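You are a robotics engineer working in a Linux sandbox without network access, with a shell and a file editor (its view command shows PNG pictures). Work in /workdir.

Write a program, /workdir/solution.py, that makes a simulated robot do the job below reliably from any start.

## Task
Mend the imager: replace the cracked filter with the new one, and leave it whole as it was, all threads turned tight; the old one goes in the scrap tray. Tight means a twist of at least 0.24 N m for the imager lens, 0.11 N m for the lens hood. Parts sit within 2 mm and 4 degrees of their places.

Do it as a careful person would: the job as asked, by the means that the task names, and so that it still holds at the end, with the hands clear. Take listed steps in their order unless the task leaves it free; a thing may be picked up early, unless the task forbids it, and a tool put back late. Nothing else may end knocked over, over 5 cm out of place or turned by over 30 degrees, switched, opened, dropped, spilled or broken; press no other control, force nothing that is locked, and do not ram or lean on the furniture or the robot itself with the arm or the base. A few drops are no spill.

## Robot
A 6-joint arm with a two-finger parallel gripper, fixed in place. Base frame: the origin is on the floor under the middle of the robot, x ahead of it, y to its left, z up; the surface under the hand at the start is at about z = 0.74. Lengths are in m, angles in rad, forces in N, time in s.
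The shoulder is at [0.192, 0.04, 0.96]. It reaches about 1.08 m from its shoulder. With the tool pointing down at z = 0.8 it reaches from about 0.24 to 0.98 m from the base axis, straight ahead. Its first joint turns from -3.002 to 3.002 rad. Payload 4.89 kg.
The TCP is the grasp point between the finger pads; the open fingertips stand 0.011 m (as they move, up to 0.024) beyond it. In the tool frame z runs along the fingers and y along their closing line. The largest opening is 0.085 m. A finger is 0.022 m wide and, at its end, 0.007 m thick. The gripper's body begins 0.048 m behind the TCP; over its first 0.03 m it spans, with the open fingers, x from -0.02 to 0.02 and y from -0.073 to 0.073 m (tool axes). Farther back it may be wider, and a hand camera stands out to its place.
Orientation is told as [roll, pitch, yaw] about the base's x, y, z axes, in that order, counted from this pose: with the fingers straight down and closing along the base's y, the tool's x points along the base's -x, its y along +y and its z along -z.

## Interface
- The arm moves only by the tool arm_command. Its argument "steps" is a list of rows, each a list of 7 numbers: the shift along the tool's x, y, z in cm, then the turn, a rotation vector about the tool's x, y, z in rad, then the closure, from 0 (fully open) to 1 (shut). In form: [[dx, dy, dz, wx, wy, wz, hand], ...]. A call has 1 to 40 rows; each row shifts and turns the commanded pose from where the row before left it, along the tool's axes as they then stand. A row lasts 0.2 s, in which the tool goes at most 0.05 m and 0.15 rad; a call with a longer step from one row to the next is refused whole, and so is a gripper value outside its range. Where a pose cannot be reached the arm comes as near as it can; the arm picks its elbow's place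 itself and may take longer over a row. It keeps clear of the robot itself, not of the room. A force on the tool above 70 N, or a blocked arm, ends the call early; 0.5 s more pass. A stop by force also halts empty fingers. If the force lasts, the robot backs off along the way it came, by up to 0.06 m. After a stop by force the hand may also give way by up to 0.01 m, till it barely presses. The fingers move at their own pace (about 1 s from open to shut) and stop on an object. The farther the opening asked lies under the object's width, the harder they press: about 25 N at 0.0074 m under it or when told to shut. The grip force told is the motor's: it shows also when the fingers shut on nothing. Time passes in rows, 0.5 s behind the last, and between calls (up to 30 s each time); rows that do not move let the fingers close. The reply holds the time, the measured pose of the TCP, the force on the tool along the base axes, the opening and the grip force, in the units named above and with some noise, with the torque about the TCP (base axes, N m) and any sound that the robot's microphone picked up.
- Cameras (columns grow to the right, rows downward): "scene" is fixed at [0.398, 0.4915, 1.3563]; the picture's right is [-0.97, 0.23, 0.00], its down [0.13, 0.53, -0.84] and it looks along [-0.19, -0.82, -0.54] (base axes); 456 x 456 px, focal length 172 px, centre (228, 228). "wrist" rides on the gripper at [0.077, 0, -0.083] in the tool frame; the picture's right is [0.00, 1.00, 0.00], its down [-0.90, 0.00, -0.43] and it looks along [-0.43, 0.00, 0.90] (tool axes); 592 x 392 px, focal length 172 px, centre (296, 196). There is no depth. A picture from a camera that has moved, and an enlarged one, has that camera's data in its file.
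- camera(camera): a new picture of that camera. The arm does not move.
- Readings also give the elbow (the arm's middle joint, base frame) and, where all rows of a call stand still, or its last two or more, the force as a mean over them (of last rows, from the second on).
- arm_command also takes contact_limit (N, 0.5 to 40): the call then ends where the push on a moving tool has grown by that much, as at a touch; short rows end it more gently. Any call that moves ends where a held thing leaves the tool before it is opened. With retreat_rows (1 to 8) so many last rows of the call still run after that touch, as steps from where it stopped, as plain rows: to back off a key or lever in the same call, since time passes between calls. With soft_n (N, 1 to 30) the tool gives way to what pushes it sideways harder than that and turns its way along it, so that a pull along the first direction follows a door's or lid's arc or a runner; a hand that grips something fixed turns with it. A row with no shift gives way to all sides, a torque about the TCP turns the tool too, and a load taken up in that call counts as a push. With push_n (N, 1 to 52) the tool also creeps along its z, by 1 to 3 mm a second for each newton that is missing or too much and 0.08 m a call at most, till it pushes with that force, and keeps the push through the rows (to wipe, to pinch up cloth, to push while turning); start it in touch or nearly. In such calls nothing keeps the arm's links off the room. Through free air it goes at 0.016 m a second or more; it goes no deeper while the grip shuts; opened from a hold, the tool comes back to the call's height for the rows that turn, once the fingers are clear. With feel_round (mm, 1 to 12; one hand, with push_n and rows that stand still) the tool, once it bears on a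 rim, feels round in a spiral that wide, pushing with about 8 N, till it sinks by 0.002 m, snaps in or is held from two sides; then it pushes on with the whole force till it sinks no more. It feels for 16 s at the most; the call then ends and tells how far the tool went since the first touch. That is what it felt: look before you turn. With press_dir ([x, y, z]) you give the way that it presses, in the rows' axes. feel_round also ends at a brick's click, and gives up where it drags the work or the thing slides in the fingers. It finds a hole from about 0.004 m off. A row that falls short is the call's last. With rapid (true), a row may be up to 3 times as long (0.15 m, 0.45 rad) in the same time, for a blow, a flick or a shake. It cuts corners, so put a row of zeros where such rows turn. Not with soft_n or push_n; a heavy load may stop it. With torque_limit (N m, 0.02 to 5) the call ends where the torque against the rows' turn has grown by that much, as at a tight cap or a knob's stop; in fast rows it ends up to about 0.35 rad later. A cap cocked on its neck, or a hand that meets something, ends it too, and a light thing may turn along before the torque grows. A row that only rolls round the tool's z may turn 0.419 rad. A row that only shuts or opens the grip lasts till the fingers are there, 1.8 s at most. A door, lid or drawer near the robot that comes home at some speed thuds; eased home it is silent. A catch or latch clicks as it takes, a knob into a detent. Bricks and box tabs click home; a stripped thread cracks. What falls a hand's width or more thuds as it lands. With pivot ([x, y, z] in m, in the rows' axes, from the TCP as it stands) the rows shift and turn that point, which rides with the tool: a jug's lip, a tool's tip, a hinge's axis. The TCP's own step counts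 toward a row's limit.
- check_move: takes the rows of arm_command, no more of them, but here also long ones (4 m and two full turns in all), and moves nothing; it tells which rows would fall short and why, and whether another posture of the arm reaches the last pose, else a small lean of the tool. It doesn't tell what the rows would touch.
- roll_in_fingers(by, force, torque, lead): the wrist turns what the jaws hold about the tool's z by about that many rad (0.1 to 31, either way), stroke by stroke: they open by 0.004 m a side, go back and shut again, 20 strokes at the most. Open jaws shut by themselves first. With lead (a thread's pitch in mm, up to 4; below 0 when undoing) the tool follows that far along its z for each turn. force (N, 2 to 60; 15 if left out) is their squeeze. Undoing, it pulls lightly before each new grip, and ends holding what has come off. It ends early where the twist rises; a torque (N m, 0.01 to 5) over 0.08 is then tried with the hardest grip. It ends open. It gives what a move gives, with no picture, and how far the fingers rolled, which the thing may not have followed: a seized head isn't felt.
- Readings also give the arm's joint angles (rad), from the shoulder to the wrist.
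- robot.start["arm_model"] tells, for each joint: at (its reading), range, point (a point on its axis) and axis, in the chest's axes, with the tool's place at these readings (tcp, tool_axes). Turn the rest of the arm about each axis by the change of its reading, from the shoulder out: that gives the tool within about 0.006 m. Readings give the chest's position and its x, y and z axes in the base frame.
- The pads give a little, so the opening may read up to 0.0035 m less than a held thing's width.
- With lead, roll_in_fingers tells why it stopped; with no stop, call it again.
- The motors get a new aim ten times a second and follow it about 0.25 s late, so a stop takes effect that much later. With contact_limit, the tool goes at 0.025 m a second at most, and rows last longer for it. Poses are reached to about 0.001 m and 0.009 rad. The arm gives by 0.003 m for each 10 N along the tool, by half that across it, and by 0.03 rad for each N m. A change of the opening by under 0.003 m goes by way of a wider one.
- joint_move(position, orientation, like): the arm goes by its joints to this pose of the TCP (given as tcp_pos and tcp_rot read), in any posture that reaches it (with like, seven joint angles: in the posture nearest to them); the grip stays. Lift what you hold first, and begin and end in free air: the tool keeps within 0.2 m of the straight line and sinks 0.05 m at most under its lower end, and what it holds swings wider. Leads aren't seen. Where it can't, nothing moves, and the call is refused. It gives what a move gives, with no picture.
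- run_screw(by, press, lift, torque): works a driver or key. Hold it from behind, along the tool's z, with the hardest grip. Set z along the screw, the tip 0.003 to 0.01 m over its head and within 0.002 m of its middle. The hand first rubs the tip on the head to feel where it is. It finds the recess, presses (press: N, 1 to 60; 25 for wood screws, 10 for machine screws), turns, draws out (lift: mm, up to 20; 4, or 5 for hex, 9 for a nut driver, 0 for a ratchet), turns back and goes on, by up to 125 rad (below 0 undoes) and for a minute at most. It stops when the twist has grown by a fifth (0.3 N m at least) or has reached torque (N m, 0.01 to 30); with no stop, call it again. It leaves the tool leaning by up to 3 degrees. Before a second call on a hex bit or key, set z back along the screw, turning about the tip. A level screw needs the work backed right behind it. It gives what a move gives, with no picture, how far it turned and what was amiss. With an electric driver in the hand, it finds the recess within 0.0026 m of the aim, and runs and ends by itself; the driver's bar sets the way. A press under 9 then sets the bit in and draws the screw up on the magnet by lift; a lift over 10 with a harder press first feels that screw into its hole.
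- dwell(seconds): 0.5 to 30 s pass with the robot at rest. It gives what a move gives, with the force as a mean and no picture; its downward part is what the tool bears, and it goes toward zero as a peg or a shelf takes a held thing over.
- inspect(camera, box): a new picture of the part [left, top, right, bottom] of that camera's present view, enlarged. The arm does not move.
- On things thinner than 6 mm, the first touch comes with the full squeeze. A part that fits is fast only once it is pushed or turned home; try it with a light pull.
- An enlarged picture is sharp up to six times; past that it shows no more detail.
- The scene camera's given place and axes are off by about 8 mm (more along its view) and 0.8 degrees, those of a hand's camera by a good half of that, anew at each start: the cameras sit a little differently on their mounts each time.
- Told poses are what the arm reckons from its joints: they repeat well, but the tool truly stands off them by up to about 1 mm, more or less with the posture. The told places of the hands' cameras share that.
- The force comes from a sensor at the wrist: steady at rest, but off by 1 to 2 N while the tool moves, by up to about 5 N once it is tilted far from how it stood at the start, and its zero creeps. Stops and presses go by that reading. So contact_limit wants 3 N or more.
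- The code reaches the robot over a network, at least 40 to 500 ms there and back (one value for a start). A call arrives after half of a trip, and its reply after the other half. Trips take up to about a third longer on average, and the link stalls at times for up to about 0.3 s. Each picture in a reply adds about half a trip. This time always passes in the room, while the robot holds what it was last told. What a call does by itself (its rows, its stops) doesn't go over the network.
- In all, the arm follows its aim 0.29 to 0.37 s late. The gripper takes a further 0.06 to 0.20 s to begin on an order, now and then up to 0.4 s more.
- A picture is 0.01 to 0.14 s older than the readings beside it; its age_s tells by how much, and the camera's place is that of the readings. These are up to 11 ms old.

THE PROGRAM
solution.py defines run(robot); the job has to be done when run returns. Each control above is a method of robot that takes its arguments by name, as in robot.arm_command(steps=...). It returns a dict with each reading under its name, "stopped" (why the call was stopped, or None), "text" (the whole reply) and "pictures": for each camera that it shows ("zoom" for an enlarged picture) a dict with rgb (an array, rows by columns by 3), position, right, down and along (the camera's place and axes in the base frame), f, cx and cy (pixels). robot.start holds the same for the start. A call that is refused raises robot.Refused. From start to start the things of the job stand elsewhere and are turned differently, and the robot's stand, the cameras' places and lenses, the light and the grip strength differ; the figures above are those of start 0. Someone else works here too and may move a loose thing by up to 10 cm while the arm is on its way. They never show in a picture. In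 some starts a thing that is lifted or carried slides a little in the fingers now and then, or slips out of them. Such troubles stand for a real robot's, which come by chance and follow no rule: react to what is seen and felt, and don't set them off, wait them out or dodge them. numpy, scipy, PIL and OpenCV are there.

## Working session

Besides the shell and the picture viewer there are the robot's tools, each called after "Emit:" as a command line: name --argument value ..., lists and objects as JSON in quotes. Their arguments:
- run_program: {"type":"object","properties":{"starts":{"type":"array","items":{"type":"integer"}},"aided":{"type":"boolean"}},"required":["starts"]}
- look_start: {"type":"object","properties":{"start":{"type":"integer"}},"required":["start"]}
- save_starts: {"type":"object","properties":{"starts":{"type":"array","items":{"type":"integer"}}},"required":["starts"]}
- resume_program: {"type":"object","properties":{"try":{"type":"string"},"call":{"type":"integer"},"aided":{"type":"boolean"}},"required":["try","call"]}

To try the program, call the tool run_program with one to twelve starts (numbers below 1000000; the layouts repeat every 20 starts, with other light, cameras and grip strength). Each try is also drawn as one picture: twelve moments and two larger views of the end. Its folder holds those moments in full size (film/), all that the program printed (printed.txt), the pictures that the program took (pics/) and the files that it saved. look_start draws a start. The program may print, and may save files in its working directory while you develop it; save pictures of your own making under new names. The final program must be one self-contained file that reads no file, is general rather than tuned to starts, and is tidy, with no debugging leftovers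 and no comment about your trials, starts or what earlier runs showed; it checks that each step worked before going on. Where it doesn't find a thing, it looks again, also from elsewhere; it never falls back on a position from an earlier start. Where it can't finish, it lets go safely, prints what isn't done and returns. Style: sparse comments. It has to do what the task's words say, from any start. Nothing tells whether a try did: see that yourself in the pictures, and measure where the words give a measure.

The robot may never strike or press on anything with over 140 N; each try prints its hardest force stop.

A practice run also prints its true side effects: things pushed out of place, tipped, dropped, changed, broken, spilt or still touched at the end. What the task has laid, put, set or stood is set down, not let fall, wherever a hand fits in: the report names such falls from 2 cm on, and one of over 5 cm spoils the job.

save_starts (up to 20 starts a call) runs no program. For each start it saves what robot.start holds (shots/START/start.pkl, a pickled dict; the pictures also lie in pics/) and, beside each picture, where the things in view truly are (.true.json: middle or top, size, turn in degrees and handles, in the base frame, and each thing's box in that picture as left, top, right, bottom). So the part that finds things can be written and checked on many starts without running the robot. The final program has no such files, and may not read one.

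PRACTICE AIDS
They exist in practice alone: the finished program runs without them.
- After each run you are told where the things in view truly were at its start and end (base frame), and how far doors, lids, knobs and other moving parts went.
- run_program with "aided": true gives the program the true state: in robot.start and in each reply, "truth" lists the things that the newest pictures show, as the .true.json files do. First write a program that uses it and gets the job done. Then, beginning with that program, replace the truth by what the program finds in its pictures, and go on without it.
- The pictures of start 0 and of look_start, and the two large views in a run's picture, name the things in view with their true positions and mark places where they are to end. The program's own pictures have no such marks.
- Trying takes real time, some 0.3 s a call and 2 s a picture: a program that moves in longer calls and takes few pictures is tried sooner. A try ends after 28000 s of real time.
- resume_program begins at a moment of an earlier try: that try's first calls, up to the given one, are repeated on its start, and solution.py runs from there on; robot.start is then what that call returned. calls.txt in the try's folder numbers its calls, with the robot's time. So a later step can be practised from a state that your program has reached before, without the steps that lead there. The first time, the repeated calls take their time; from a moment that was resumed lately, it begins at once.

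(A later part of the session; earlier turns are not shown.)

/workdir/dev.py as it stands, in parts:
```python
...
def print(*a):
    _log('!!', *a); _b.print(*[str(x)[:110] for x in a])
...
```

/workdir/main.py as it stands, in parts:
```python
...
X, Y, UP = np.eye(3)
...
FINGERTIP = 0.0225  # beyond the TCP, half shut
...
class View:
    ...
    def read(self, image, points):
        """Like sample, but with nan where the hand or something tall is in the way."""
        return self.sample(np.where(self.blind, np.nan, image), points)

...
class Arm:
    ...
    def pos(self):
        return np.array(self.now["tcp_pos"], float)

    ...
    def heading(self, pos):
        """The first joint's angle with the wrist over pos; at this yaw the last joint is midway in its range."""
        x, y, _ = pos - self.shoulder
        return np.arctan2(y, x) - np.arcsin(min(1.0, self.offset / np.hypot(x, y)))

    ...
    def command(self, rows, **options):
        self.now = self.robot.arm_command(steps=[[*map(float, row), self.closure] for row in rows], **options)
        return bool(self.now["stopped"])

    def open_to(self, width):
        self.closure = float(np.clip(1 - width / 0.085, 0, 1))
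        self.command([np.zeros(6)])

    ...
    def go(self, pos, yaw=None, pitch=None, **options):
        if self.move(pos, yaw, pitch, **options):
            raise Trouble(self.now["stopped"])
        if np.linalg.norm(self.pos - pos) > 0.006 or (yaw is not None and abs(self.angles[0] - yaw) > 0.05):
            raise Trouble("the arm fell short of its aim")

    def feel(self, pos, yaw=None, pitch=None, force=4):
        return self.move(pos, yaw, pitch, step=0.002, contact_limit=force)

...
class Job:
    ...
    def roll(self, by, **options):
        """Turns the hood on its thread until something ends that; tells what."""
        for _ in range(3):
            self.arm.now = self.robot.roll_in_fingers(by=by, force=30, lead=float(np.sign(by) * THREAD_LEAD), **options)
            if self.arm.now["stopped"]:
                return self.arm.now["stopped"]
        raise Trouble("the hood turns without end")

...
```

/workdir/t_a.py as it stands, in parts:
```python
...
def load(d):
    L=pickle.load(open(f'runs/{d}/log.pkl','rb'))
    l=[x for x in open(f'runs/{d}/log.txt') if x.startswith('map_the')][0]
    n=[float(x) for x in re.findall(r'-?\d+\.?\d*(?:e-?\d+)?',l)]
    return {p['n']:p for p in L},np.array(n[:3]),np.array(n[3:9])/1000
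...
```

Emit:
run_program --starts '[400,401,402,405,407,408,410,414,416,418]'

```text
start 400: the program ran to its end; ended at 408 s after 164 calls; force stops 0; side effects: none; picture: runs/025_start400/film.png
truly, at the start (base frame, m): new filter middle [0.237, -0.527, 0.747], turned 93.0 degrees; lamp ring middle [0.485, -0.544, 0.803], turned 180.0 degrees; imager lens middle [0.485, -0.544, 0.832], turned 180.0 degrees; lens hood middle [0.485, -0.544, 0.864], turned 180.0 degrees; cracked filter middle [0.485, -0.544, 0.861], turned 180.0 degrees; scrap tray inside top [0.66, -0.534, 0.744], turned 0.0 degrees; brown mailer left back ear middle [0.03, -0.563, 0.741], turned to 0.0 degrees (shut 90.0, open 0.0); loan battery middle [0.183, -0.614, 0.753], turned -92.0 degrees; brown mailer left inner wall middle [0.093, -0.488, 0.741], turned to 0.0 degrees (shut 90.0, open 0.0); brown mailer left wall top middle [0.065, -0.488, 0.741], turned to -0.0 degrees (shut 90.0, open 0.0); brown mailer left lid wing middle [0.022, -0.642, 0.741], turned to 0.0 degrees (shut 90.0, open 0.0); brown mailer left outer wall middle [0.037, -0.488, 0.741], turned to -0.0 degrees (shut 90.0, open 0.0); brown mailer left front ear middle [0.03, -0.413, 0.741], turned to -0.0 degrees (shut 90.0, open 0.0); brown mailer back wall middle [-0.085, -0.565, 0.741], turned to -0.0 degrees (shut 90.0, open 0.0); brown mailer lid middle [-0.085, -0.641, 0.741], turned to -0.0 degrees (shut 90.0, open 0.0); brown mailer middle [-0.085, -0.488, 0.741], turned 180.0 degrees
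truly, at the end (base frame, m): new filter middle [0.485, -0.544, 0.861], turned 89.0 degrees; lamp ring middle [0.485, -0.544, 0.803], turned 180.0 degrees; imager lens middle [0.485, -0.544, 0.832], turned 180.0 degrees; lens hood middle [0.485, -0.544, 0.864], turned -172.0 degrees; cracked filter middle [0.661, -0.534, 0.751], turned -168.0 degrees; scrap tray inside top [0.66, -0.534, 0.744], turned 0.0 degrees; scrap tray middle [0.66, -0.534, 0.753], turned -180.0 degrees; leaflet middle [0.56, -0.872, 0.873], turned -165.0 degrees
truly, parts that move: brown mailer left back ear turns from 90 (shut) to 0 (open) degrees: 0 at the start, 0 to 0 on the way, 0 at the end; brown mailer left inner wall turns from 90 (shut) to 0 (open) degrees: 0 at the start, 0 to 0 on the way, 0 at the end; brown mailer left wall top turns from 90 (shut) to 0 (open) degrees: -0 at the start, -0 to -0 on the way, -0 at the end; brown mailer left lid wing turns from 90 (shut) to 0 (open) degrees: 0 at the start, 0 to 0 on the way, 0 at the end; brown mailer left outer wall turns from 90 (shut) to 0 (open) degrees: -0 at the start, -0 to -0 on the way, -0 at the end; brown mailer left front ear turns from 90 (shut) to 0 (open) degrees: -0 at the start, -0 to -0 on the way, -0 at the end; brown mailer back wall turns from 90 (shut) to 0 (open) degrees: -0 at the start, -0 to -0 on the way, -0 at the end; brown mailer lid turns from 90 (shut) to 0 (open) degrees: -0 at the start, -0 to -0 on the way, -0 at the end

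start 401: the program ran to its end; ended at 469 s after 183 calls; force stops 0; side effects: none; picture: runs/025_start401/film.png
truly, at the start (base frame, m): new filter middle [0.351, 0.449, 0.747], turned -72.0 degrees; lamp ring middle [0.444, 0.635, 0.803], turned -90.0 degrees; imager lens middle [0.444, 0.635, 0.832], turned -90.0 degrees; lens hood middle [0.444, 0.635, 0.864], turned -90.0 degrees; cracked filter middle [0.444, 0.635, 0.861], turned -90.0 degrees
truly, at the end (base frame, m): new filter middle [0.444, 0.635, 0.861], turned -75.0 degrees; lamp ring middle [0.444, 0.635, 0.803], turned -90.0 degrees; imager lens middle [0.444, 0.635, 0.832], turned -90.0 degrees; lens hood middle [0.444, 0.635, 0.864], turned -5.0 degrees; cracked filter middle [0.434, 0.81, 0.751], turned -108.0 degrees; scrap tray inside top [0.434, 0.81, 0.744], turned 90.0 degrees; scrap tray middle [0.434, 0.81, 0.753], turned -90.0 degrees; leaflet middle [0.745, 0.77, 0.873], turned -75.0 degrees
truly, parts that move: brown mailer left inner wall turns from 90 (shut) to 0 (open) degrees: 0 at the start, 0 to 0 on the way, 0 at the end; brown mailer left wall top turns from 90 (shut) to 0 (open) degrees: -0 at the start, -0 to -0 on the way, -0 at the end; brown mailer left lid wing turns from 90 (shut) to 0 (open) degrees: 0 at the start, 0 to 0 on the way, 0 at the end; brown mailer left back ear turns from 90 (shut) to 0 (open) degrees: 0 at the start, 0 to 0 on the way, 0 at the end; brown mailer left outer wall turns from 90 (shut) to 0 (open) degrees: -0 at the start, -0 to -0 on the way, -0 at the end; brown mailer left front ear turns from 90 (shut) to 0 (open) degrees: -0 at the start, -0 to -0 on the way, -0 at the end; brown mailer front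 wall turns from 90 (shut) to 0 (open) degrees: 0 at the start, 0 to 0 on the way, 0 at the end; brown mailer back wall turns from 90 (shut) to 0 (open) degrees: -0 at the start, -0 to -0 on the way, -0 at the end

start 402: the program ran to its end; ended at 446 s after 167 calls; force stops 0; side effects: none; picture: runs/025_start402/film.png
truly, at the start (base frame, m): new filter middle [0.49, 0.501, 0.747], turned -60.0 degrees; lamp ring middle [0.394, 0.635, 0.803], turned -90.0 degrees; imager lens middle [0.394, 0.635, 0.832], turned -90.0 degrees; lens hood middle [0.394, 0.635, 0.864], turned -90.0 degrees; cracked filter middle [0.394, 0.635, 0.861], turned -90.0 degrees; scrap tray inside top [0.384, 0.81, 0.744], turned 90.0 degrees; brown mailer left inner wall middle [0.338, 0.243, 0.741], turned to 0.0 degrees (shut 90.0, open 0.0); brown mailer left wall top middle [0.338, 0.215, 0.741], turned to -0.0 degrees (shut 90.0, open 0.0); loan battery middle [0.464, 0.333, 0.753], turned -2.0 degrees; brown mailer left front ear middle [0.263, 0.18, 0.741], turned to -0.0 degrees (shut 90.0, open 0.0); brown mailer left outer wall middle [0.338, 0.187, 0.741], turned to -0.0 degrees (shut 90.0, open 0.0); brown mailer left back ear middle [0.413, 0.18, 0.741], turned to 0.0 degrees (shut 90.0, open 0.0); brown mailer left lid wing middle [0.492, 0.172, 0.741], turned to 0.0 degrees (shut 90.0, open 0.0); brown mailer front wall middle [0.261, 0.065, 0.741], turned to 0.0 degrees (shut 90.0, open 0.0)
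truly, at the end (base frame, m): new filter middle [0.394, 0.635, 0.861], turned -63.0 degrees; lamp ring middle [0.394, 0.635, 0.803], turned -90.0 degrees; imager lens middle [0.394, 0.635, 0.832], turned -90.0 degrees; lens hood middle [0.394, 0.635, 0.864], turned 19.0 degrees; cracked filter middle [0.385, 0.811, 0.751], turned -105.0 degrees; scrap tray inside top [0.384, 0.81, 0.744], turned 90.0 degrees; scrap tray middle [0.384, 0.81, 0.753], turned -90.0 degrees; leaflet middle [0.677, 0.645, 0.873], turned -89.0 degrees
truly, parts that move: brown mailer left inner wall turns from 90 (shut) to 0 (open) degrees: 0 at the start, 0 to 0 on the way, 0 at the end; brown mailer left wall top turns from 90 (shut) to 0 (open) degrees: -0 at the start, -0 to -0 on the way, -0 at the end; brown mailer left front ear turns from 90 (shut) to 0 (open) degrees: -0 at the start, -0 to -0 on the way, -0 at the end; brown mailer left outer wall turns from 90 (shut) to 0 (open) degrees: -0 at the start, -0 to -0 on the way, -0 at the end; brown mailer left back ear turns from 90 (shut) to 0 (open) degrees: 0 at the start, 0 to 0 on the way, 0 at the end; brown mailer left lid wing turns from 90 (shut) to 0 (open) degrees: 0 at the start, 0 to 0 on the way, 0 at the end; brown mailer front wall turns from 90 (shut) to 0 (open) degrees: 0 at the start, 0 to 0 on the way, 0 at the end; brown mailer lid turns from 90 (shut) to 0 (open) degrees: -0 at the start, -0 to -0 on the way, -0 at the end

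start 405: the program ran to its end; ended at 497 s after 214 calls; force stops 0; side effects: none; picture: runs/025_start405/film.png
truly, at the start (base frame, m): new filter middle [0.343, 0.37, 0.747], turned -79.0 degrees; lamp ring middle [0.494, 0.585, 0.803], turned -90.0 degrees; imager lens middle [0.494, 0.585, 0.832], turned -90.0 degrees; lens hood middle [0.494, 0.585, 0.864], turned -90.0 degrees; cracked filter middle [0.494, 0.585, 0.861], turned -90.0 degrees; scrap tray inside top [0.484, 0.76, 0.744], turned 90.0 degrees
truly, at the end (base frame, m): new filter middle [0.494, 0.585, 0.861], turned -80.0 degrees; lamp ring middle [0.494, 0.585, 0.803], turned -90.0 degrees; imager lens middle [0.494, 0.585, 0.832], turned -90.0 degrees; lens hood middle [0.494, 0.585, 0.864], turned 76.0 degrees; cracked filter middle [0.484, 0.761, 0.751], turned -90.0 degrees; scrap tray inside top [0.484, 0.76, 0.744], turned 90.0 degrees; leaflet middle [0.719, 0.564, 0.873], turned -76.0 degrees; scrap tray middle [0.484, 0.76, 0.753], turned -90.0 degrees
truly, parts that move: brown mailer left inner wall turns from 90 (shut) to 0 (open) degrees: 0 at the start, 0 to 0 on the way, 0 at the end; brown mailer left wall top turns from 90 (shut) to 0 (open) degrees: -0 at the start, -0 to -0 on the way, -0 at the end; brown mailer left back ear turns from 90 (shut) to 0 (open) degrees: 0 at the start, 0 to 0 on the way, 0 at the end; brown mailer left lid wing turns from 90 (shut) to 0 (open) degrees: 0 at the start, 0 to 0 on the way, 0 at the end; brown mailer left outer wall turns from 90 (shut) to 0 (open) degrees: -0 at the start, -0 to -0 on the way, -0 at the end; brown mailer left front ear turns from 90 (shut) to 0 (open) degrees: -0 at the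 start, -0 to -0 on the way, -0 at the end; brown mailer back wall turns from 90 (shut) to 0 (open) degrees: -0 at the start, -0 to -0 on the way, -0 at the end; brown mailer front wall turns from 90 (shut) to 0 (open) degrees: 0 at the start, 0 to 0 on the way, 0 at the end

start 407: the program ran to its end; ended at 435 s after 152 calls; force stops 0; side effects: none; picture: runs/025_start407/film.png
truly, at the start (base frame, m): new filter middle [0.468, 0.471, 0.747], turned -17.0 degrees; lamp ring middle [0.394, 0.635, 0.803], turned -90.0 degrees; imager lens middle [0.394, 0.635, 0.832], turned -90.0 degrees; lens hood middle [0.394, 0.635, 0.864], turned -90.0 degrees; cracked filter middle [0.394, 0.635, 0.861], turned -90.0 degrees; scrap tray inside top [0.384, 0.81, 0.744], turned 90.0 degrees
truly, at the end (base frame, m): new filter middle [0.394, 0.635, 0.861], turned -16.0 degrees; lamp ring middle [0.394, 0.635, 0.803], turned -90.0 degrees; imager lens middle [0.394, 0.635, 0.832], turned -90.0 degrees; lens hood middle [0.394, 0.635, 0.864], turned 19.0 degrees; cracked filter middle [0.384, 0.811, 0.751], turned -116.0 degrees; scrap tray inside top [0.384, 0.81, 0.744], turned 90.0 degrees; scrap tray middle [0.384, 0.81, 0.753], turned -90.0 degrees; leaflet middle [0.706, 0.701, 0.873], turned -90.0 degrees
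truly, parts that move: brown mailer left inner wall turns from 90 (shut) to 0 (open) degrees: 0 at the start, 0 to 0 on the way, 0 at the end; brown mailer left wall top turns from 90 (shut) to 0 (open) degrees: -0 at the start, -0 to -0 on the way, -0 at the end; brown mailer left outer wall turns from 90 (shut) to 0 (open) degrees: -0 at the start, -0 to -0 on the way, -0 at the end; brown mailer left front ear turns from 90 (shut) to 0 (open) degrees: -0 at the start, -0 to -0 on the way, -0 at the end; brown mailer left back ear turns from 90 (shut) to 0 (open) degrees: 0 at the start, 0 to 0 on the way, 0 at the end; brown mailer left lid wing turns from 90 (shut) to 0 (open) degrees: 0 at the start, 0 to 0 on the way, 0 at the end; brown mailer front wall turns from 90 (shut) to 0 (open) degrees: 0 at the start, 0 to 0 on the way, 0 at the end; brown mailer back wall turns from 90 (shut) to 0 (open) degrees: -0 at the start, -0 to -0 on the way, -0 at the end

start 408: the program ran to its end; ended at 474 s after 171 calls; force stops 0; side effects: none; picture: runs/025_start408/film.png
truly, at the start (base frame, m): new filter middle [0.338, 0.392, 0.747], turned -92.0 degrees; lamp ring middle [0.444, 0.585, 0.803], turned -90.0 degrees; imager lens middle [0.444, 0.585, 0.832], turned -90.0 degrees; lens hood middle [0.444, 0.585, 0.864], turned -90.0 degrees; cracked filter middle [0.444, 0.585, 0.861], turned -90.0 degrees; scrap tray inside top [0.434, 0.76, 0.744], turned 90.0 degrees; loan battery middle [0.514, 0.283, 0.753], turned -2.0 degrees; brown mailer left inner wall middle [0.388, 0.193, 0.741], turned to 0.0 degrees (shut 90.0, open 0.0); brown mailer left wall top middle [0.388, 0.165, 0.741], turned to -0.0 degrees (shut 90.0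, open 0.0); brown mailer left outer wall middle [0.388, 0.137, 0.741], turned to -0.0 degrees (shut 90.0, open 0.0); brown mailer left back ear middle [0.463, 0.13, 0.741], turned to 0.0 degrees (shut 90.0, open 0.0); brown mailer left front ear middle [0.313, 0.13, 0.741], turned to -0.0 degrees (shut 90.0, open 0.0); brown mailer left lid wing middle [0.542, 0.122, 0.741], turned to 0.0 degrees (shut 90.0, open 0.0)
truly, at the end (base frame, m): new filter middle [0.444, 0.585, 0.861], turned -88.0 degrees; lamp ring middle [0.444, 0.585, 0.803], turned -90.0 degrees; imager lens middle [0.444, 0.585, 0.832], turned -90.0 degrees; lens hood middle [0.444, 0.585, 0.864], turned 3.0 degrees; cracked filter middle [0.434, 0.76, 0.751], turned -90.0 degrees; scrap tray inside top [0.434, 0.76, 0.744], turned 90.0 degrees; scrap tray middle [0.434, 0.76, 0.753], turned -90.0 degrees; leaflet middle [0.76, 0.632, 0.873], turned -79.0 degrees
truly, parts that move: brown mailer left inner wall turns from 90 (shut) to 0 (open) degrees: 0 at the start, 0 to 0 on the way, 0 at the end; brown mailer left wall top turns from 90 (shut) to 0 (open) degrees: -0 at the start, -0 to -0 on the way, -0 at the end; brown mailer left outer wall turns from 90 (shut) to 0 (open) degrees: -0 at the start, -0 to -0 on the way, -0 at the end; brown mailer left back ear turns from 90 (shut) to 0 (open) degrees: 0 at the start, 0 to 0 on the way, 0 at the end; brown mailer left front ear turns from 90 (shut) to 0 (open) degrees: -0 at the start, -0 to -0 on the way, -0 at the end; brown mailer left lid wing turns from 90 (shut) to 0 (open) degrees: 0 at the start, 0 to 0 on the way, 0 at the end; brown mailer front wall turns from 90 (shut) to 0 (open) degrees: 0 at the start, 0 to 0 on the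 way, 0 at the end; brown mailer back wall turns from 90 (shut) to 0 (open) degrees: -0 at the start, -0 to -0 on the way, -0 at the end

start 410: the program ran to its end; ended at 427 s after 162 calls; force stops 0; side effects: none; picture: runs/025_start410/film.png
truly, at the start (base frame, m): new filter middle [0.405, -0.418, 0.747], turned 3.0 degrees; lamp ring middle [0.535, -0.494, 0.803], turned 180.0 degrees; imager lens middle [0.535, -0.494, 0.832], turned 180.0 degrees; lens hood middle [0.535, -0.494, 0.864], turned 180.0 degrees; cracked filter middle [0.535, -0.494, 0.861], turned 180.0 degrees; scrap tray inside top [0.71, -0.484, 0.744], turned 0.0 degrees; loan battery middle [0.233, -0.564, 0.753], turned -92.0 degrees; brown mailer left inner wall middle [0.143, -0.438, 0.741], turned to 0.0 degrees (shut 90.0, open 0.0); brown mailer left wall top middle [0.115, -0.438, 0.741], turned to -0.0 degrees (shut 90.0, open 0.0)
truly, at the end (base frame, m): new filter middle [0.535, -0.494, 0.861], turned 3.0 degrees; lamp ring middle [0.535, -0.494, 0.803], turned 180.0 degrees; imager lens middle [0.535, -0.494, 0.832], turned 180.0 degrees; lens hood middle [0.535, -0.494, 0.864], turned -180.0 degrees; cracked filter middle [0.71, -0.484, 0.751], turned -168.0 degrees; scrap tray inside top [0.71, -0.484, 0.744], turned 0.0 degrees; scrap tray middle [0.71, -0.484, 0.753], turned -180.0 degrees; leaflet middle [0.568, -0.791, 0.873], turned 172.0 degrees
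truly, parts that move: brown mailer left inner wall turns from 90 (shut) to 0 (open) degrees: 0 at the start, 0 to 0 on the way, 0 at the end; brown mailer left wall top turns from 90 (shut) to 0 (open) degrees: -0 at the start, -0 to -0 on the way, -0 at the end; brown mailer left back ear turns from 90 (shut) to 0 (open) degrees: 0 at the start, 0 to 0 on the way, 0 at the end; brown mailer left lid wing turns from 90 (shut) to 0 (open) degrees: 0 at the start, 0 to 0 on the way, 0 at the end; brown mailer left outer wall turns from 90 (shut) to 0 (open) degrees: -0 at the start, -0 to -0 on the way, -0 at the end; brown mailer left front ear turns from 90 (shut) to 0 (open) degrees: -0 at the start, -0 to -0 on the way, -0 at the end; brown mailer lid turns from 90 (shut) to 0 (open) degrees: -0 at the start, -0 to -0 on the way, -0 at the end

start 414: the program ran to its end; ended at 449 s after 169 calls; force stops 0; side effects: none; picture: runs/025_start414/film.png
truly, at the start (base frame, m): new filter middle [0.457, 0.494, 0.747], turned -180.0 degrees; lamp ring middle [0.394, 0.635, 0.803], turned -90.0 degrees; imager lens middle [0.394, 0.635, 0.832], turned -90.0 degrees; lens hood middle [0.394, 0.635, 0.864], turned -90.0 degrees; cracked filter middle [0.394, 0.635, 0.861], turned -90.0 degrees; scrap tray inside top [0.384, 0.81, 0.744], turned 90.0 degrees; brown mailer left lid wing middle [0.492, 0.172, 0.741], turned to 0.0 degrees (shut 90.0, open 0.0); brown mailer left back ear middle [0.413, 0.18, 0.741], turned to 0.0 degrees (shut 90.0, open 0.0); brown mailer lid middle [0.491, 0.065, 0.741], turned to -0.0 degrees (shut 90.0, open 0.0); brown mailer back wall middle [0.415, 0.065, 0.741], turned to -0.0 degrees (shut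 90.0, open 0.0); brown mailer tuck flap middle [0.564, 0.065, 0.741], turned to -0.0 degrees (shut 90.0, open 0.0); loan battery middle [0.464, 0.333, 0.753], turned -2.0 degrees; brown mailer left outer wall middle [0.338, 0.187, 0.741], turned to -0.0 degrees (shut 90.0, open 0.0); leaflet middle [0.753, 0.065, 0.873], turned -90.0 degrees; brown mailer left wall top middle [0.338, 0.215, 0.741], turned to -0.0 degrees (shut 90.0, open 0.0); brown mailer left inner wall middle [0.338, 0.243, 0.741], turned to 0.0 degrees (shut 90.0, open 0.0)
truly, at the end (base frame, m): new filter middle [0.394, 0.635, 0.861], turned -176.0 degrees; lamp ring middle [0.394, 0.635, 0.803], turned -90.0 degrees; imager lens middle [0.394, 0.635, 0.832], turned -90.0 degrees; lens hood middle [0.394, 0.635, 0.864], turned 17.0 degrees; cracked filter middle [0.385, 0.812, 0.751], turned -116.0 degrees; scrap tray inside top [0.384, 0.81, 0.744], turned 90.0 degrees; scrap tray middle [0.384, 0.81, 0.753], turned -90.0 degrees; leaflet middle [0.692, 0.755, 0.873], turned -70.0 degrees
truly, parts that move: brown mailer left lid wing turns from 90 (shut) to 0 (open) degrees: 0 at the start, 0 to 0 on the way, 0 at the end; brown mailer left back ear turns from 90 (shut) to 0 (open) degrees: 0 at the start, 0 to 0 on the way, 0 at the end; brown mailer lid turns from 90 (shut) to 0 (open) degrees: -0 at the start, -0 to -0 on the way, -0 at the end; brown mailer back wall turns from 90 (shut) to 0 (open) degrees: -0 at the start, -0 to -0 on the way, -0 at the end; brown mailer tuck flap turns from 90 (shut) to 0 (open) degrees: -0 at the start, -0 to -0 on the way, -0 at the end; brown mailer left outer wall turns from 90 (shut) to 0 (open) degrees: -0 at the start, -0 to -0 on the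 way, -0 at the end; brown mailer left wall top turns from 90 (shut) to 0 (open) degrees: -0 at the start, -0 to -0 on the way, -0 at the end; brown mailer left inner wall turns from 90 (shut) to 0 (open) degrees: 0 at the start, 0 to 0 on the way, 0 at the end

start 416: the program ran to its end; ended at 419 s after 155 calls; force stops 0; side effects: none; picture: runs/025_start416/film.png
truly, at the start (base frame, m): new filter middle [0.411, 0.533, 0.747], turned -100.0 degrees; lamp ring middle [0.444, 0.685, 0.803], turned -90.0 degrees; lens hood middle [0.444, 0.685, 0.864], turned -90.0 degrees; cracked filter middle [0.444, 0.685, 0.861], turned -90.0 degrees; scrap tray inside top [0.434, 0.86, 0.744], turned 90.0 degrees
truly, at the end (base frame, m): new filter middle [0.444, 0.685, 0.861], turned -103.0 degrees; lamp ring middle [0.444, 0.685, 0.803], turned -90.0 degrees; imager lens middle [0.444, 0.685, 0.832], turned -90.0 degrees; lens hood middle [0.444, 0.685, 0.864], turned -40.0 degrees; cracked filter middle [0.435, 0.861, 0.751], turned 124.0 degrees; scrap tray inside top [0.434, 0.86, 0.744], turned 90.0 degrees; leaflet middle [0.695, 0.725, 0.873], turned -96.0 degrees; scrap tray middle [0.434, 0.86, 0.753], turned -90.0 degrees
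truly, parts that move: brown mailer left inner wall turns from 90 (shut) to 0 (open) degrees: 0 at the start, 0 to 0 on the way, 0 at the end; brown mailer left wall top turns from 90 (shut) to 0 (open) degrees: -0 at the start, -0 to -0 on the way, -0 at the end; brown mailer left outer wall turns from 90 (shut) to 0 (open) degrees: -0 at the start, -0 to -0 on the way, -0 at the end; brown mailer left front ear turns from 90 (shut) to 0 (open) degrees: -0 at the start, -0 to -0 on the way, -0 at the end; brown mailer left back ear turns from 90 (shut) to 0 (open) degrees: 0 at the start, 0 to 0 on the way, 0 at the end; brown mailer left lid wing turns from 90 (shut) to 0 (open) degrees: 0 at the start, 0 to 0 on the way, 0 at the end; brown mailer back wall turns from 90 (shut) to 0 (open) degrees: -0 at the start, -0 to -0 on the way, -0 at the end

start 418: the program ran to its end; ended at 443 s after 168 calls; force stops 0; side effects: none; picture: runs/025_start418/film.png
truly, at the start (base frame, m): new filter middle [0.306, 0.53, 0.747], turned 93.0 degrees; lamp ring middle [0.394, 0.635, 0.803], turned -90.0 degrees; imager lens middle [0.394, 0.635, 0.832], turned -90.0 degrees; lens hood middle [0.394, 0.635, 0.864], turned -90.0 degrees; cracked filter middle [0.394, 0.635, 0.861], turned -90.0 degrees; scrap tray inside top [0.384, 0.81, 0.744], turned 90.0 degrees; brown mailer left inner wall middle [0.338, 0.243, 0.741], turned to 0.0 degrees (shut 90.0, open 0.0); loan battery middle [0.464, 0.333, 0.753], turned -2.0 degrees; brown mailer left wall top middle [0.338, 0.215, 0.741], turned to -0.0 degrees (shut 90.0, open 0.0); brown mailer left front ear middle [0.263, 0.18, 0.741], turned to -0.0 degrees (shut 90.0, open 0.0);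 brown mailer left outer wall middle [0.338, 0.187, 0.741], turned to -0.0 degrees (shut 90.0, open 0.0); brown mailer left back ear middle [0.413, 0.18, 0.741], turned to 0.0 degrees (shut 90.0, open 0.0)
truly, at the end (base frame, m): new filter middle [0.394, 0.635, 0.861], turned 88.0 degrees; lamp ring middle [0.394, 0.635, 0.803], turned -90.0 degrees; imager lens middle [0.394, 0.635, 0.832], turned -90.0 degrees; lens hood middle [0.394, 0.635, 0.864], turned 7.0 degrees; cracked filter middle [0.384, 0.81, 0.751], turned -107.0 degrees; scrap tray inside top [0.384, 0.81, 0.744], turned 90.0 degrees; leaflet middle [0.655, 0.712, 0.873], turned -98.0 degrees; scrap tray middle [0.384, 0.81, 0.753], turned -90.0 degrees
truly, parts that move: brown mailer left inner wall turns from 90 (shut) to 0 (open) degrees: 0 at the start, 0 to 0 on the way, 0 at the end; brown mailer left wall top turns from 90 (shut) to 0 (open) degrees: -0 at the start, -0 to -0 on the way, -0 at the end; brown mailer left front ear turns from 90 (shut) to 0 (open) degrees: -0 at the start, -0 to -0 on the way, -0 at the end; brown mailer left outer wall turns from 90 (shut) to 0 (open) degrees: -0 at the start, -0 to -0 on the way, -0 at the end; brown mailer left back ear turns from 90 (shut) to 0 (open) degrees: 0 at the start, 0 to 0 on the way, 0 at the end; brown mailer left lid wing turns from 90 (shut) to 0 (open) degrees: 0 at the start, 0 to 0 on the way, 0 at the end; brown mailer back wall turns from 90 (shut) to 0 (open) degrees: -0 at the start, -0 to -0 on the way, -0 at the end; brown mailer lid turns from 90 (shut) to 0 (open) degrees: -0 at the start, -0 to -0 on the way, -0 at the end
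```

```bash
cd /workdir && python - <<'E'
import pickle,glob,numpy as np
for d in sorted(glob.glob('runs/024_*')):
    L=pickle.load(open(d+'/log.pkl','rb'))
    seq=[(p['n'],t) for p in L for t in (p['truth'] or []) if t['name']=='lens hood']
    first_off=next(t for n,t in seq if abs(t['centre'][2]-0.864)>0.003)
    print(d[-3:],'start',seq[0][1]['yaw'],'set on',seq[-1][0],seq[-1][1]['yaw'],seq[-1][1]['centre'], [k for k in seq[-1][1]])
    print('   ',[l[:160] for l in open(d+'/log.txt').read().split('\n') if 'roll' in l or l.startswith(('twist','touch'))])
E
for d in runs/025_*; do echo $d $(wc -c < $d/printed.txt); done; ls runs/025_start405/film
```

```text
303 start -90.0 set on 145 4.0 [0.444, 0.685, 0.866] ['name', 'centre', 'size', 'yaw', 'tilt', 'foot_top_z']
    ['touch_hood 0.8824 -0.0009', ' [72] fingers rolled: -14.486', ' [73] t=195.7 roll_in_fingers stopped: it has come off its thread and is still held F=[-0.2, 0.4, -0.6] p=[0.4442, 0.6856, 0.8874] w=0.0496', ' [73] fingers rolled: -6.283', ' [149] fingers rolled: 16.406', ' [150] t=402.1 roll_in_fingers stopped: the twist at the wrist rose to the torque asked for F=[-0.4, 0.2, 0.4] p=[0.4444, 0.6849, 0.8806] w=0.0736', ' [150] fingers rolled: 2.339', 'twist 0.04 0.05 0.05 0.05 0.05 0.04 0.04 0.19 0.31 0.54', 'touch_hood 0.8824 0.0']
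304 start -90.0 set on 175 3.0 [0.444, 0.635, 0.866] ['name', 'centre', 'size', 'yaw', 'tilt', 'foot_top_z']
    ['touch_hood 0.8819 -0.0025', ' [59] fingers rolled: -14.486', ' [60] t=199.9 roll_in_fingers stopped: it has come off its thread and is still held F=[1.1, -0.6, -0.6] p=[0.4437, 0.6353, 0.8867] w=0.0499', ' [60] fingers rolled: -6.283', ' [179] fingers rolled: 16.232', ' [180] t=518.9 roll_in_fingers stopped: the twist at the wrist rose to the torque asked for F=[0.3, -0.3, -1.0] p=[0.4435, 0.635, 0.8794] w=0.0731', ' [180] fingers rolled: 2.356', 'twist 0.21 0.21 0.2 0.19 0.21 0.19 0.2 0.19 0.2 0.19 0.25 0.54', 'touch_hood 0.8817 -0.0001']
306 start -90.0 set on 136 -82.0 [0.394, 0.585, 0.866] ['name', 'centre', 'size', 'yaw', 'tilt', 'foot_top_z']
    ['touch_hood 0.8821 -0.0018', ' [65] fingers rolled: -15.882', ' [66] t=181.7 roll_in_fingers stopped: it has come off its thread and is still held F=[0.2, -0.1, 0.0] p=[0.3932, 0.5852, 0.8872] w=0.0496', ' [66] fingers rolled: -3.142', ' [140] t=374.3 roll_in_fingers stopped: the twist at the wrist rose to the torque asked for F=[0.9, 0.2, 0.3] p=[0.3931, 0.5853, 0.8805] w=0.0735', ' [140] fingers rolled: 18.832', 'twist 0.2 0.2 0.18 0.2 0.19 0.19 0.2 0.19 0.33', 'touch_hood 0.8821 0.0']
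309 start -90.0 set on 146 21.0 [0.494, 0.685, 0.866] ['name', 'centre', 'size', 'yaw', 'tilt', 'foot_top_z']
    ['touch_hood 0.8814 0.0026', ' [58] fingers rolled: -14.486', ' [59] t=179.4 roll_in_fingers stopped: it has come off its thread and is still held F=[0.6, -0.2, -1.4] p=[0.494, 0.6852, 0.8874] w=0.0499', ' [59] fingers rolled: -6.283', ' [150] fingers rolled: 16.057', ' [151] t=409.1 roll_in_fingers stopped: the twist at the wrist rose to the torque asked for F=[0.7, -0.1, -0.4] p=[0.4939, 0.6848, 0.8791] w=0.0728', ' [151] fingers rolled: 2.251', 'twist 0.17 0.17 0.17 0.17 0.17 0.21 0.19 0.19 0.17 0.18 0.18 0.19 0.17 0.18 0.16 0.16 0.17 0.22 0.44', 'touch_hood 0.8816 0.0001']
311 start -90.0 set on 138 -75.0 [0.394, 0.735, 0.866] ['name', 'centre', 'size', 'yaw', 'tilt', 'foot_top_z']
    ['touch_hood 0.8824 1.2848e-05', ' [64] fingers rolled: -15.882', ' [65] t=179.8 roll_in_fingers stopped: it has come off its thread and is still held F=[0.6, -0.2, -0.8] p=[0.3951, 0.7351, 0.8875] w=0.0492', ' [65] fingers rolled: -3.142', ' [142] fingers rolled: 16.93', ' [143] t=398.8 roll_in_fingers stopped: the twist at the wrist rose to the torque asked for F=[0.2, -0.3, 0.8] p=[0.394, 0.7351, 0.8797] w=0.0736', ' [143] fingers rolled: 1.92', 'twist 0.19 0.2 0.19 0.18 0.2 0.2 0.18 0.2 0.19 0.17 0.18 0.18 0.18 0.17 0.19 0.55', 'touch_hood 0.8826 0.0001']
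312 start -90.0 set on 136 -73.0 [0.494, 0.635, 0.866] ['name', 'centre', 'size', 'yaw', 'tilt', 'foot_top_z']
    ['touch_hood 0.8816 -0.0055', ' [65] fingers rolled: -15.882', ' [66] t=187.0 roll_in_fingers stopped: it has come off its thread and is still held F=[0.3, -0.1, -0.5] p=[0.4936, 0.6352, 0.8864] w=0.05', ' [66] fingers rolled: -3.142', ' [140] t=384.4 roll_in_fingers stopped: the twist at the wrist rose to the torque asked for F=[0.2, -0.1, -0.5] p=[0.4942, 0.6346, 0.8799] w=0.0735', ' [140] fingers rolled: 18.762', 'twist 0.05 0.04 0.04 0.03 0.22 0.51', 'touch_hood 0.8818 0.0001']
313 start -90.0 set on 131 22.0 [0.444, 0.585, 0.866] ['name', 'centre', 'size', 'yaw', 'tilt', 'foot_top_z']
    ['touch_hood 0.882 -0.0076', ' [58] fingers rolled: -14.486', ' [59] t=199.4 roll_in_fingers stopped: it has come off its thread and is still held F=[0.6, 0.0, -0.2] p=[0.4437, 0.586, 0.8865] w=0.0499', ' [59] fingers rolled: -6.283', ' [135] fingers rolled: 17.279', ' [136] t=436.2 roll_in_fingers stopped: the twist at the wrist rose to the torque asked for F=[0.0, -0.3, -0.2] p=[0.4441, 0.5856, 0.8762] w=0.0731', ' [136] fingers rolled: 1.798', 'twist 0.25 0.25 0.24 0.23 0.23 0.21 0.21 0.22 0.22 0.22 0.2 0.19 0.22 0.23 0.43', 'touch_hood 0.882 0.0']
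315 start -90.0 set on 130 12.0 [0.394, 0.635, 0.866] ['name', 'centre', 'size', 'yaw', 'tilt', 'foot_top_z']
    ['touch_hood 0.883 0.0060', ' [59] fingers rolled: -14.486', ' [60] t=182.6 roll_in_fingers stopped: it has come off its thread and is still held F=[0.2, 0.4, 0.8] p=[0.3932, 0.6352, 0.8884] w=0.0496', ' [60] fingers rolled: -6.283', ' [134] t=370.0 roll_in_fingers stopped: the twist at the wrist rose to the torque asked for F=[-0.4, -0.3, 0.5] p=[0.3941, 0.6352, 0.8812] w=0.074', ' [134] fingers rolled: 18.78', 'twist 0.19 0.17 0.19 0.19 0.18 0.18 0.19 0.2 0.19 0.19 0.19 0.18 0.17 0.23 0.53', 'touch_hood 0.883 0.0']
317 start -90.0 set on 137 -77.0 [0.394, 0.735, 0.866] ['name', 'centre', 'size', 'yaw', 'tilt', 'foot_top_z']
    ['touch_hood 0.8819 -0.0028', ' [64] fingers rolled: -15.882', ' [65] t=202.9 roll_in_fingers stopped: it has come off its thread and is still held F=[-0.1, 0.0, 0.0] p=[0.3938, 0.7346, 0.8881] w=0.0492', ' [65] fingers rolled: -3.142', ' [141] fingers rolled: 16.93', ' [142] t=442.6 roll_in_fingers stopped: the twist at the wrist rose to the torque asked for F=[0.4, 0.0, 0.4] p=[0.394, 0.735, 0.8813] w=0.0739', ' [142] fingers rolled: 1.78', 'twist 0.21 0.2 0.2 0.03 0.04 0.03 0.04 0.02 0.04 0.04 0.04 0.03 0.04 0.03 0.04 0.02 0.02 0.02 0.04 0.03 0.03 0.05 0.05 0.53', 'touch_hood 0.8818 -9.9999e-05']
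319 start -90.0 set on 132 13.0 [0.444, 0.635, 0.866] ['name', 'centre', 'size', 'yaw', 'tilt', 'foot_top_z']
    ['touch_hood 0.8825 -0.0050', ' [58] fingers rolled: -14.486', ' [59] t=173.8 roll_in_fingers stopped: it has come off its thread and is still held F=[-0.5, 0.5, -0.1] p=[0.4444, 0.6352, 0.8883] w=0.0501', ' [59] fingers rolled: -6.283', ' [136] fingers rolled: 17.453', ' [137] t=361.0 roll_in_fingers stopped: the twist at the wrist rose to the torque asked for F=[0.1, 0.8, 0.1] p=[0.4437, 0.6352, 0.8804] w=0.0741', ' [137] fingers rolled: 1.065', 'twist 0.19 0.2 0.2 0.18 0.18 0.2 0.19 0.17 0.19 0.2 0.03 0.0 0.0 0.0 0.01 0.02 0.02 0.01 0.02 0.02 0.01 0.02 0.03 0.03 0.02 0.02 0.02 0.03 0.04 0.03 0.02 0.11 0', 'touch_hood 0.8822 -0.0003']
runs/025_start400 0
runs/025_start401 0
runs/025_start402 0
runs/025_start405 0
runs/025_start407 0
runs/025_start408 0
runs/025_start410 0
runs/025_start414 0
runs/025_start416 0
runs/025_start418 0
00_0s.png
01_14s.png
02_27s.png
03_48s.png
04_71s.png
05_175s.png
06_209s.png
07_233s.png
08_280s.png
09_329s.png
10_367s.png
11_497s.png
```

```bash
cd /workdir && cat devprobe.py; ls runs | awk -F_ '{print $1}' | uniq | tr '\n' ' '; for d in runs/*; do if grep -q "probe\|breakaway" $d/solution.py 2>/dev/null; then echo $d; cat $d/printed.txt | head -20; fi; done; tail -12 runs/025_start405/calls.txt
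```

```text
def run(robot):
    import re
    arm = Arm(robot)
    first = True
    for bearing in (-1.3, -0.9, -0.5, 0, 0.5, 0.9, 1.3):
        line = f"{bearing:5}: "
        for z in (0.77, 0.93, 1.08):
            for turn in (0, 1.57, -1.57, 2.6):
                way = np.array([np.cos(bearing), np.sin(bearing), 0])
                pos = 0.6 * way + z * UP
                yaw = arm.heading(0.4 * way) + turn
                a, b = arm.axes, tool_axes(yaw)
                d = yaw - arm.angles[0]
                mid = tool_axes(arm.angles[0] + d / 2)
                p1 = 0.62 * np.array([np.cos((bearing - 0.9) / 2), np.sin((bearing - 0.9) / 2), 0]) + 1.05 * UP
                rows = [[*(100 * (p1 - arm.pos) @ a), 0, 0, -d / 2, 0], [*(100 * (pos - p1) @ mid), 0, 0, -d / 2, 0]] + [[*(-way @ b), 0, 0, 0, 0]] * 38
                text = robot.check_move(steps=[[float(x) for x in r] for r in rows])["text"]
                if first: print(text[:600]); first = False
                m = re.search(r"rows? (\d+)", text)
                line += f"{60 - (int(m.group(1)) - 2) if m else 0:3d}"
            line += " |"
        print(line)
016 017 018 019 020 021 022 023 024 025 203 482.4 s arm_command
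204 483.7 s arm_command
205 485.0 s arm_command
206 486.3 s arm_command
207 487.6 s arm_command
208 488.9 s arm_command
209 490.1 s arm_command
210 491.0 s arm_command
211 492.5 s arm_command
212 494.5 s arm_command
213 495.4 s arm_command
214 497.1 s arm_command
```

```bash
cd /workdir && python - <<'E'
import cv2,glob,numpy as np
ims=[]
for d in sorted(glob.glob('runs/025_*')):
    im=cv2.imread(d+'/film.png'); im=im[600:1000,658:1262]
    im=cv2.resize(im,(453,300),interpolation=cv2.INTER_AREA); cv2.putText(im,d[-3:],(380,25),0,0.8,(0,255,0),2); ims.append(im)
while len(ims)%3: ims.append(ims[0]*0)
cv2.imwrite('v/ends025.png',np.vstack([np.hstack(ims[i:i+3]) for i in range(0,len(ims),3)]))
E
```

```text
(no output)
```

View /workdir/v/ends025.png

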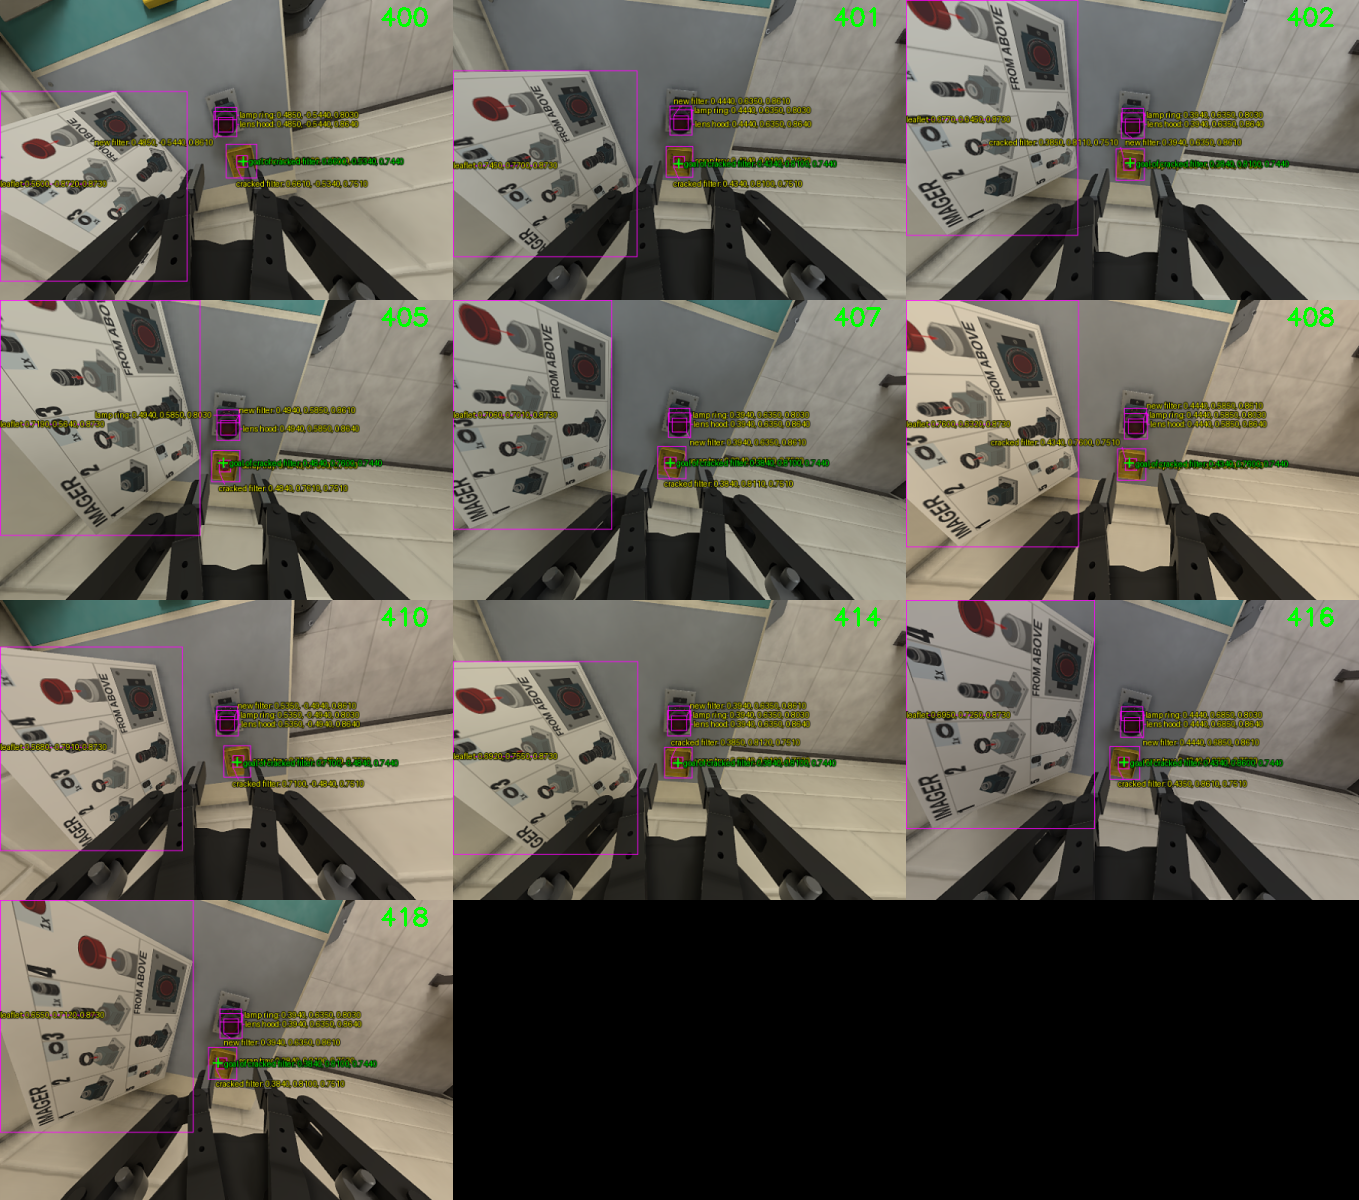

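```bash
cd /workdir && cat > devhold.py <<'E'


def run(robot):
    arm = Arm(robot)
    axis = np.append(arm.pos[:2], 0.74)

    def undo(name, z, width, limit):
        grip = axis + (z + FINGERTIP) * UP
        arm.open_to(width + 0.016)
        arm.go(arm.pos, arm.heading(grip), 0)
        arm.go(grip, contact_limit=8)
        arm.command([np.zeros(6)] * 3)
        rest = arm.now["wrist_torque"][2]
        arm.open_to(width - 0.012)
        out = []
        for _ in range(16):
            arm.command([[0, 0, 0, 0, 0, -0.004], np.zeros(6), np.zeros(6)])
            out.append(round(rest - arm.now["wrist_torque"][2], 2))
            if out[-1] > limit:
                break
        print(name, "width", arm.width, "undoing twist", out)

    undo("hood", 0.116, 0.05, 1.0)
    job = Job(robot)
    job.arm = arm
    print(job.roll(-24))
    arm.open_to(0.038)
    arm.go(arm.pos + 0.06 * UP)
    home = arm.pos
    arm.go(home + [-0.09, -0.07, 0])
    arm.go(np.append(arm.pos[:2], 0.77))
    arm.feel(arm.pos - 0.03 * UP)
    arm.open_to(0.064)
    arm.go(np.append(arm.pos[:2], home[2]))
    arm.go(home)
    undo("lens", 0.088, 0.041, 0.3)
    arm.open_to(0.06)
    arm.go(home)
    robot.camera(camera="wrist")
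E
cat main.py devhold.py > solution.py; for d in 400 402 405; do tail -1 runs/025_start$d/calls.txt; done
```

```text
164 408.2 s arm_command
167 445.6 s arm_command
214 497.1 s arm_command
```

Emit:
resume_program --try "runs/025_start405" --call 213

```text
start 405: the program crashed; ended at 525 s after 21 calls; force stops 0; side effects: ir hood is still touched; picture: runs/026_start405/film.png
truly, at the start (base frame, m): new filter middle [0.343, 0.37, 0.747], turned -79.0 degrees; lamp ring middle [0.494, 0.585, 0.803], turned -90.0 degrees; imager lens middle [0.494, 0.585, 0.832], turned -90.0 degrees; lens hood middle [0.494, 0.585, 0.864], turned -90.0 degrees; cracked filter middle [0.494, 0.585, 0.861], turned -90.0 degrees; scrap tray inside top [0.484, 0.76, 0.744], turned 90.0 degrees
truly, at the end (base frame, m): new filter middle [0.494, 0.585, 0.861], turned -80.0 degrees; lamp ring middle [0.494, 0.585, 0.803], turned -90.0 degrees; imager lens middle [0.494, 0.585, 0.832], turned -90.0 degrees; lens hood middle [0.494, 0.585, 0.864], turned 79.0 degrees; cracked filter middle [0.484, 0.761, 0.751], turned -90.0 degrees; scrap tray inside top [0.484, 0.76, 0.744], turned 90.0 degrees; scrap tray middle [0.484, 0.76, 0.753], turned -90.0 degrees; leaflet middle [0.719, 0.564, 0.873], turned -76.0 degrees; loan battery middle [0.564, 0.283, 0.753], turned -2.0 degrees; brown mailer left inner wall middle [0.438, 0.193, 0.741], turned to 0.0 degrees (shut 90.0, open 0.0); brown mailer left wall top middle [0.438, 0.165, 0.741], turned to -0.0 degrees (shut 90.0, open 0.0)
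truly, parts that move: brown mailer left inner wall turns from 90 (shut) to 0 (open) degrees: 0 at the start, 0 to 0 on the way, 0 at the end; brown mailer left wall top turns from 90 (shut) to 0 (open) degrees: -0 at the start, -0 to -0 on the way, -0 at the end; brown mailer left back ear turns from 90 (shut) to 0 (open) degrees: 0 at the start, 0 to 0 on the way, 0 at the end; brown mailer left lid wing turns from 90 (shut) to 0 (open) degrees: 0 at the start, 0 to 0 on the way, 0 at the end; brown mailer left outer wall turns from 90 (shut) to 0 (open) degrees: -0 at the start, -0 to -0 on the way, -0 at the end; brown mailer left front ear turns from 90 (shut) to 0 (open) degrees: -0 at the start, -0 to -0 on the way, -0 at the end; brown mailer back wall turns from 90 (shut) to 0 (open) degrees: -0 at the start, -0 to -0 on the way, -0 at the end; brown mailer front wall turns from 90 (shut) to 0 (open) degrees: 0 at the start, 0 to 0 on the way, 0 at the end
hood width 0.0495 undoing twist [0.01, 0.19, 0.2, 0.19, 0.2, 0.19, 0.2, 0.2, 0.2, 0.2, 0.19, 0.19, 0.21, 0.2, 0.2, 0.2]
Traceback (most recent call last):
  File "solution.py", line 1209, in run
    job = Job(robot)
  File "solution.py", line 594, in __init__
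    self.lens = View(robot.start["pictures"]["wrist"]), self.arm.pos, self.arm.axes
                     ~~~~~~~~~~~~~~~~~~~~~~~^^^^^^^^^
KeyError: 'wrist'
```

```bash
cd /workdir && python - <<'E'
s=open('devhold.py').read()
s=s.replace('''    job = Job(robot)
    job.arm = arm
''','''    job = Job.__new__(Job)
    job.robot, job.arm = robot, arm
''')
open('devhold.py','w').write(s)
E
cat main.py devhold.py > solution.py; for d in 312 317 319 306; do tail -1 runs/024_start$d/calls.txt; done
```

```text
156 412.0 s arm_command
176 501.6 s arm_command
181 419.0 s arm_command
159 402.3 s arm_command
```

Emit:
resume_program --try "runs/025_start405" --call 213

```text
start 405: the program ran to its end; ended at 660 s after 43 calls; force stops 0; side effects: none; picture: runs/027_start405/film.png
truly, at the start (base frame, m): new filter middle [0.343, 0.37, 0.747], turned -79.0 degrees; lamp ring middle [0.494, 0.585, 0.803], turned -90.0 degrees; imager lens middle [0.494, 0.585, 0.832], turned -90.0 degrees; lens hood middle [0.494, 0.585, 0.864], turned -90.0 degrees; cracked filter middle [0.494, 0.585, 0.861], turned -90.0 degrees; scrap tray inside top [0.484, 0.76, 0.744], turned 90.0 degrees
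truly, at the end (base frame, m): new filter middle [0.494, 0.585, 0.861], turned -80.0 degrees; lamp ring middle [0.494, 0.585, 0.803], turned -90.0 degrees; imager lens middle [0.494, 0.585, 0.832], turned -90.0 degrees; lens hood middle [0.403, 0.515, 0.758], turned -130.0 degrees; cracked filter middle [0.484, 0.761, 0.751], turned -90.0 degrees; scrap tray inside top [0.484, 0.76, 0.744], turned 90.0 degrees; leaflet middle [0.719, 0.564, 0.873], turned -76.0 degrees; scrap tray middle [0.484, 0.76, 0.753], turned -90.0 degrees; loan battery middle [0.564, 0.283, 0.753], turned -2.0 degrees; brown mailer left inner wall middle [0.438, 0.193, 0.741], turned to 0.0 degrees (shut 90.0, open 0.0)
truly, parts that move: brown mailer left inner wall turns from 90 (shut) to 0 (open) degrees: 0 at the start, 0 to 0 on the way, 0 at the end; brown mailer left wall top turns from 90 (shut) to 0 (open) degrees: -0 at the start, -0 to -0 on the way, -0 at the end; brown mailer left outer wall turns from 90 (shut) to 0 (open) degrees: -0 at the start, -0 to -0 on the way, -0 at the end; brown mailer left front ear turns from 90 (shut) to 0 (open) degrees: -0 at the start, -0 to -0 on the way, -0 at the end; brown mailer left back ear turns from 90 (shut) to 0 (open) degrees: 0 at the start, 0 to 0 on the way, 0 at the end; brown mailer left lid wing turns from 90 (shut) to 0 (open) degrees: 0 at the start, 0 to 0 on the way, 0 at the end
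hood width 0.0495 undoing twist [0.01, 0.19, 0.2, 0.19, 0.2, 0.19, 0.2, 0.2, 0.2, 0.2, 0.19, 0.19, 0.21, 0.2, 0.2, 0.2]
it has come off its thread and is still held
lens width 0.0405 undoing twist [0.02, 0.27, 0.25, 0.39]
```

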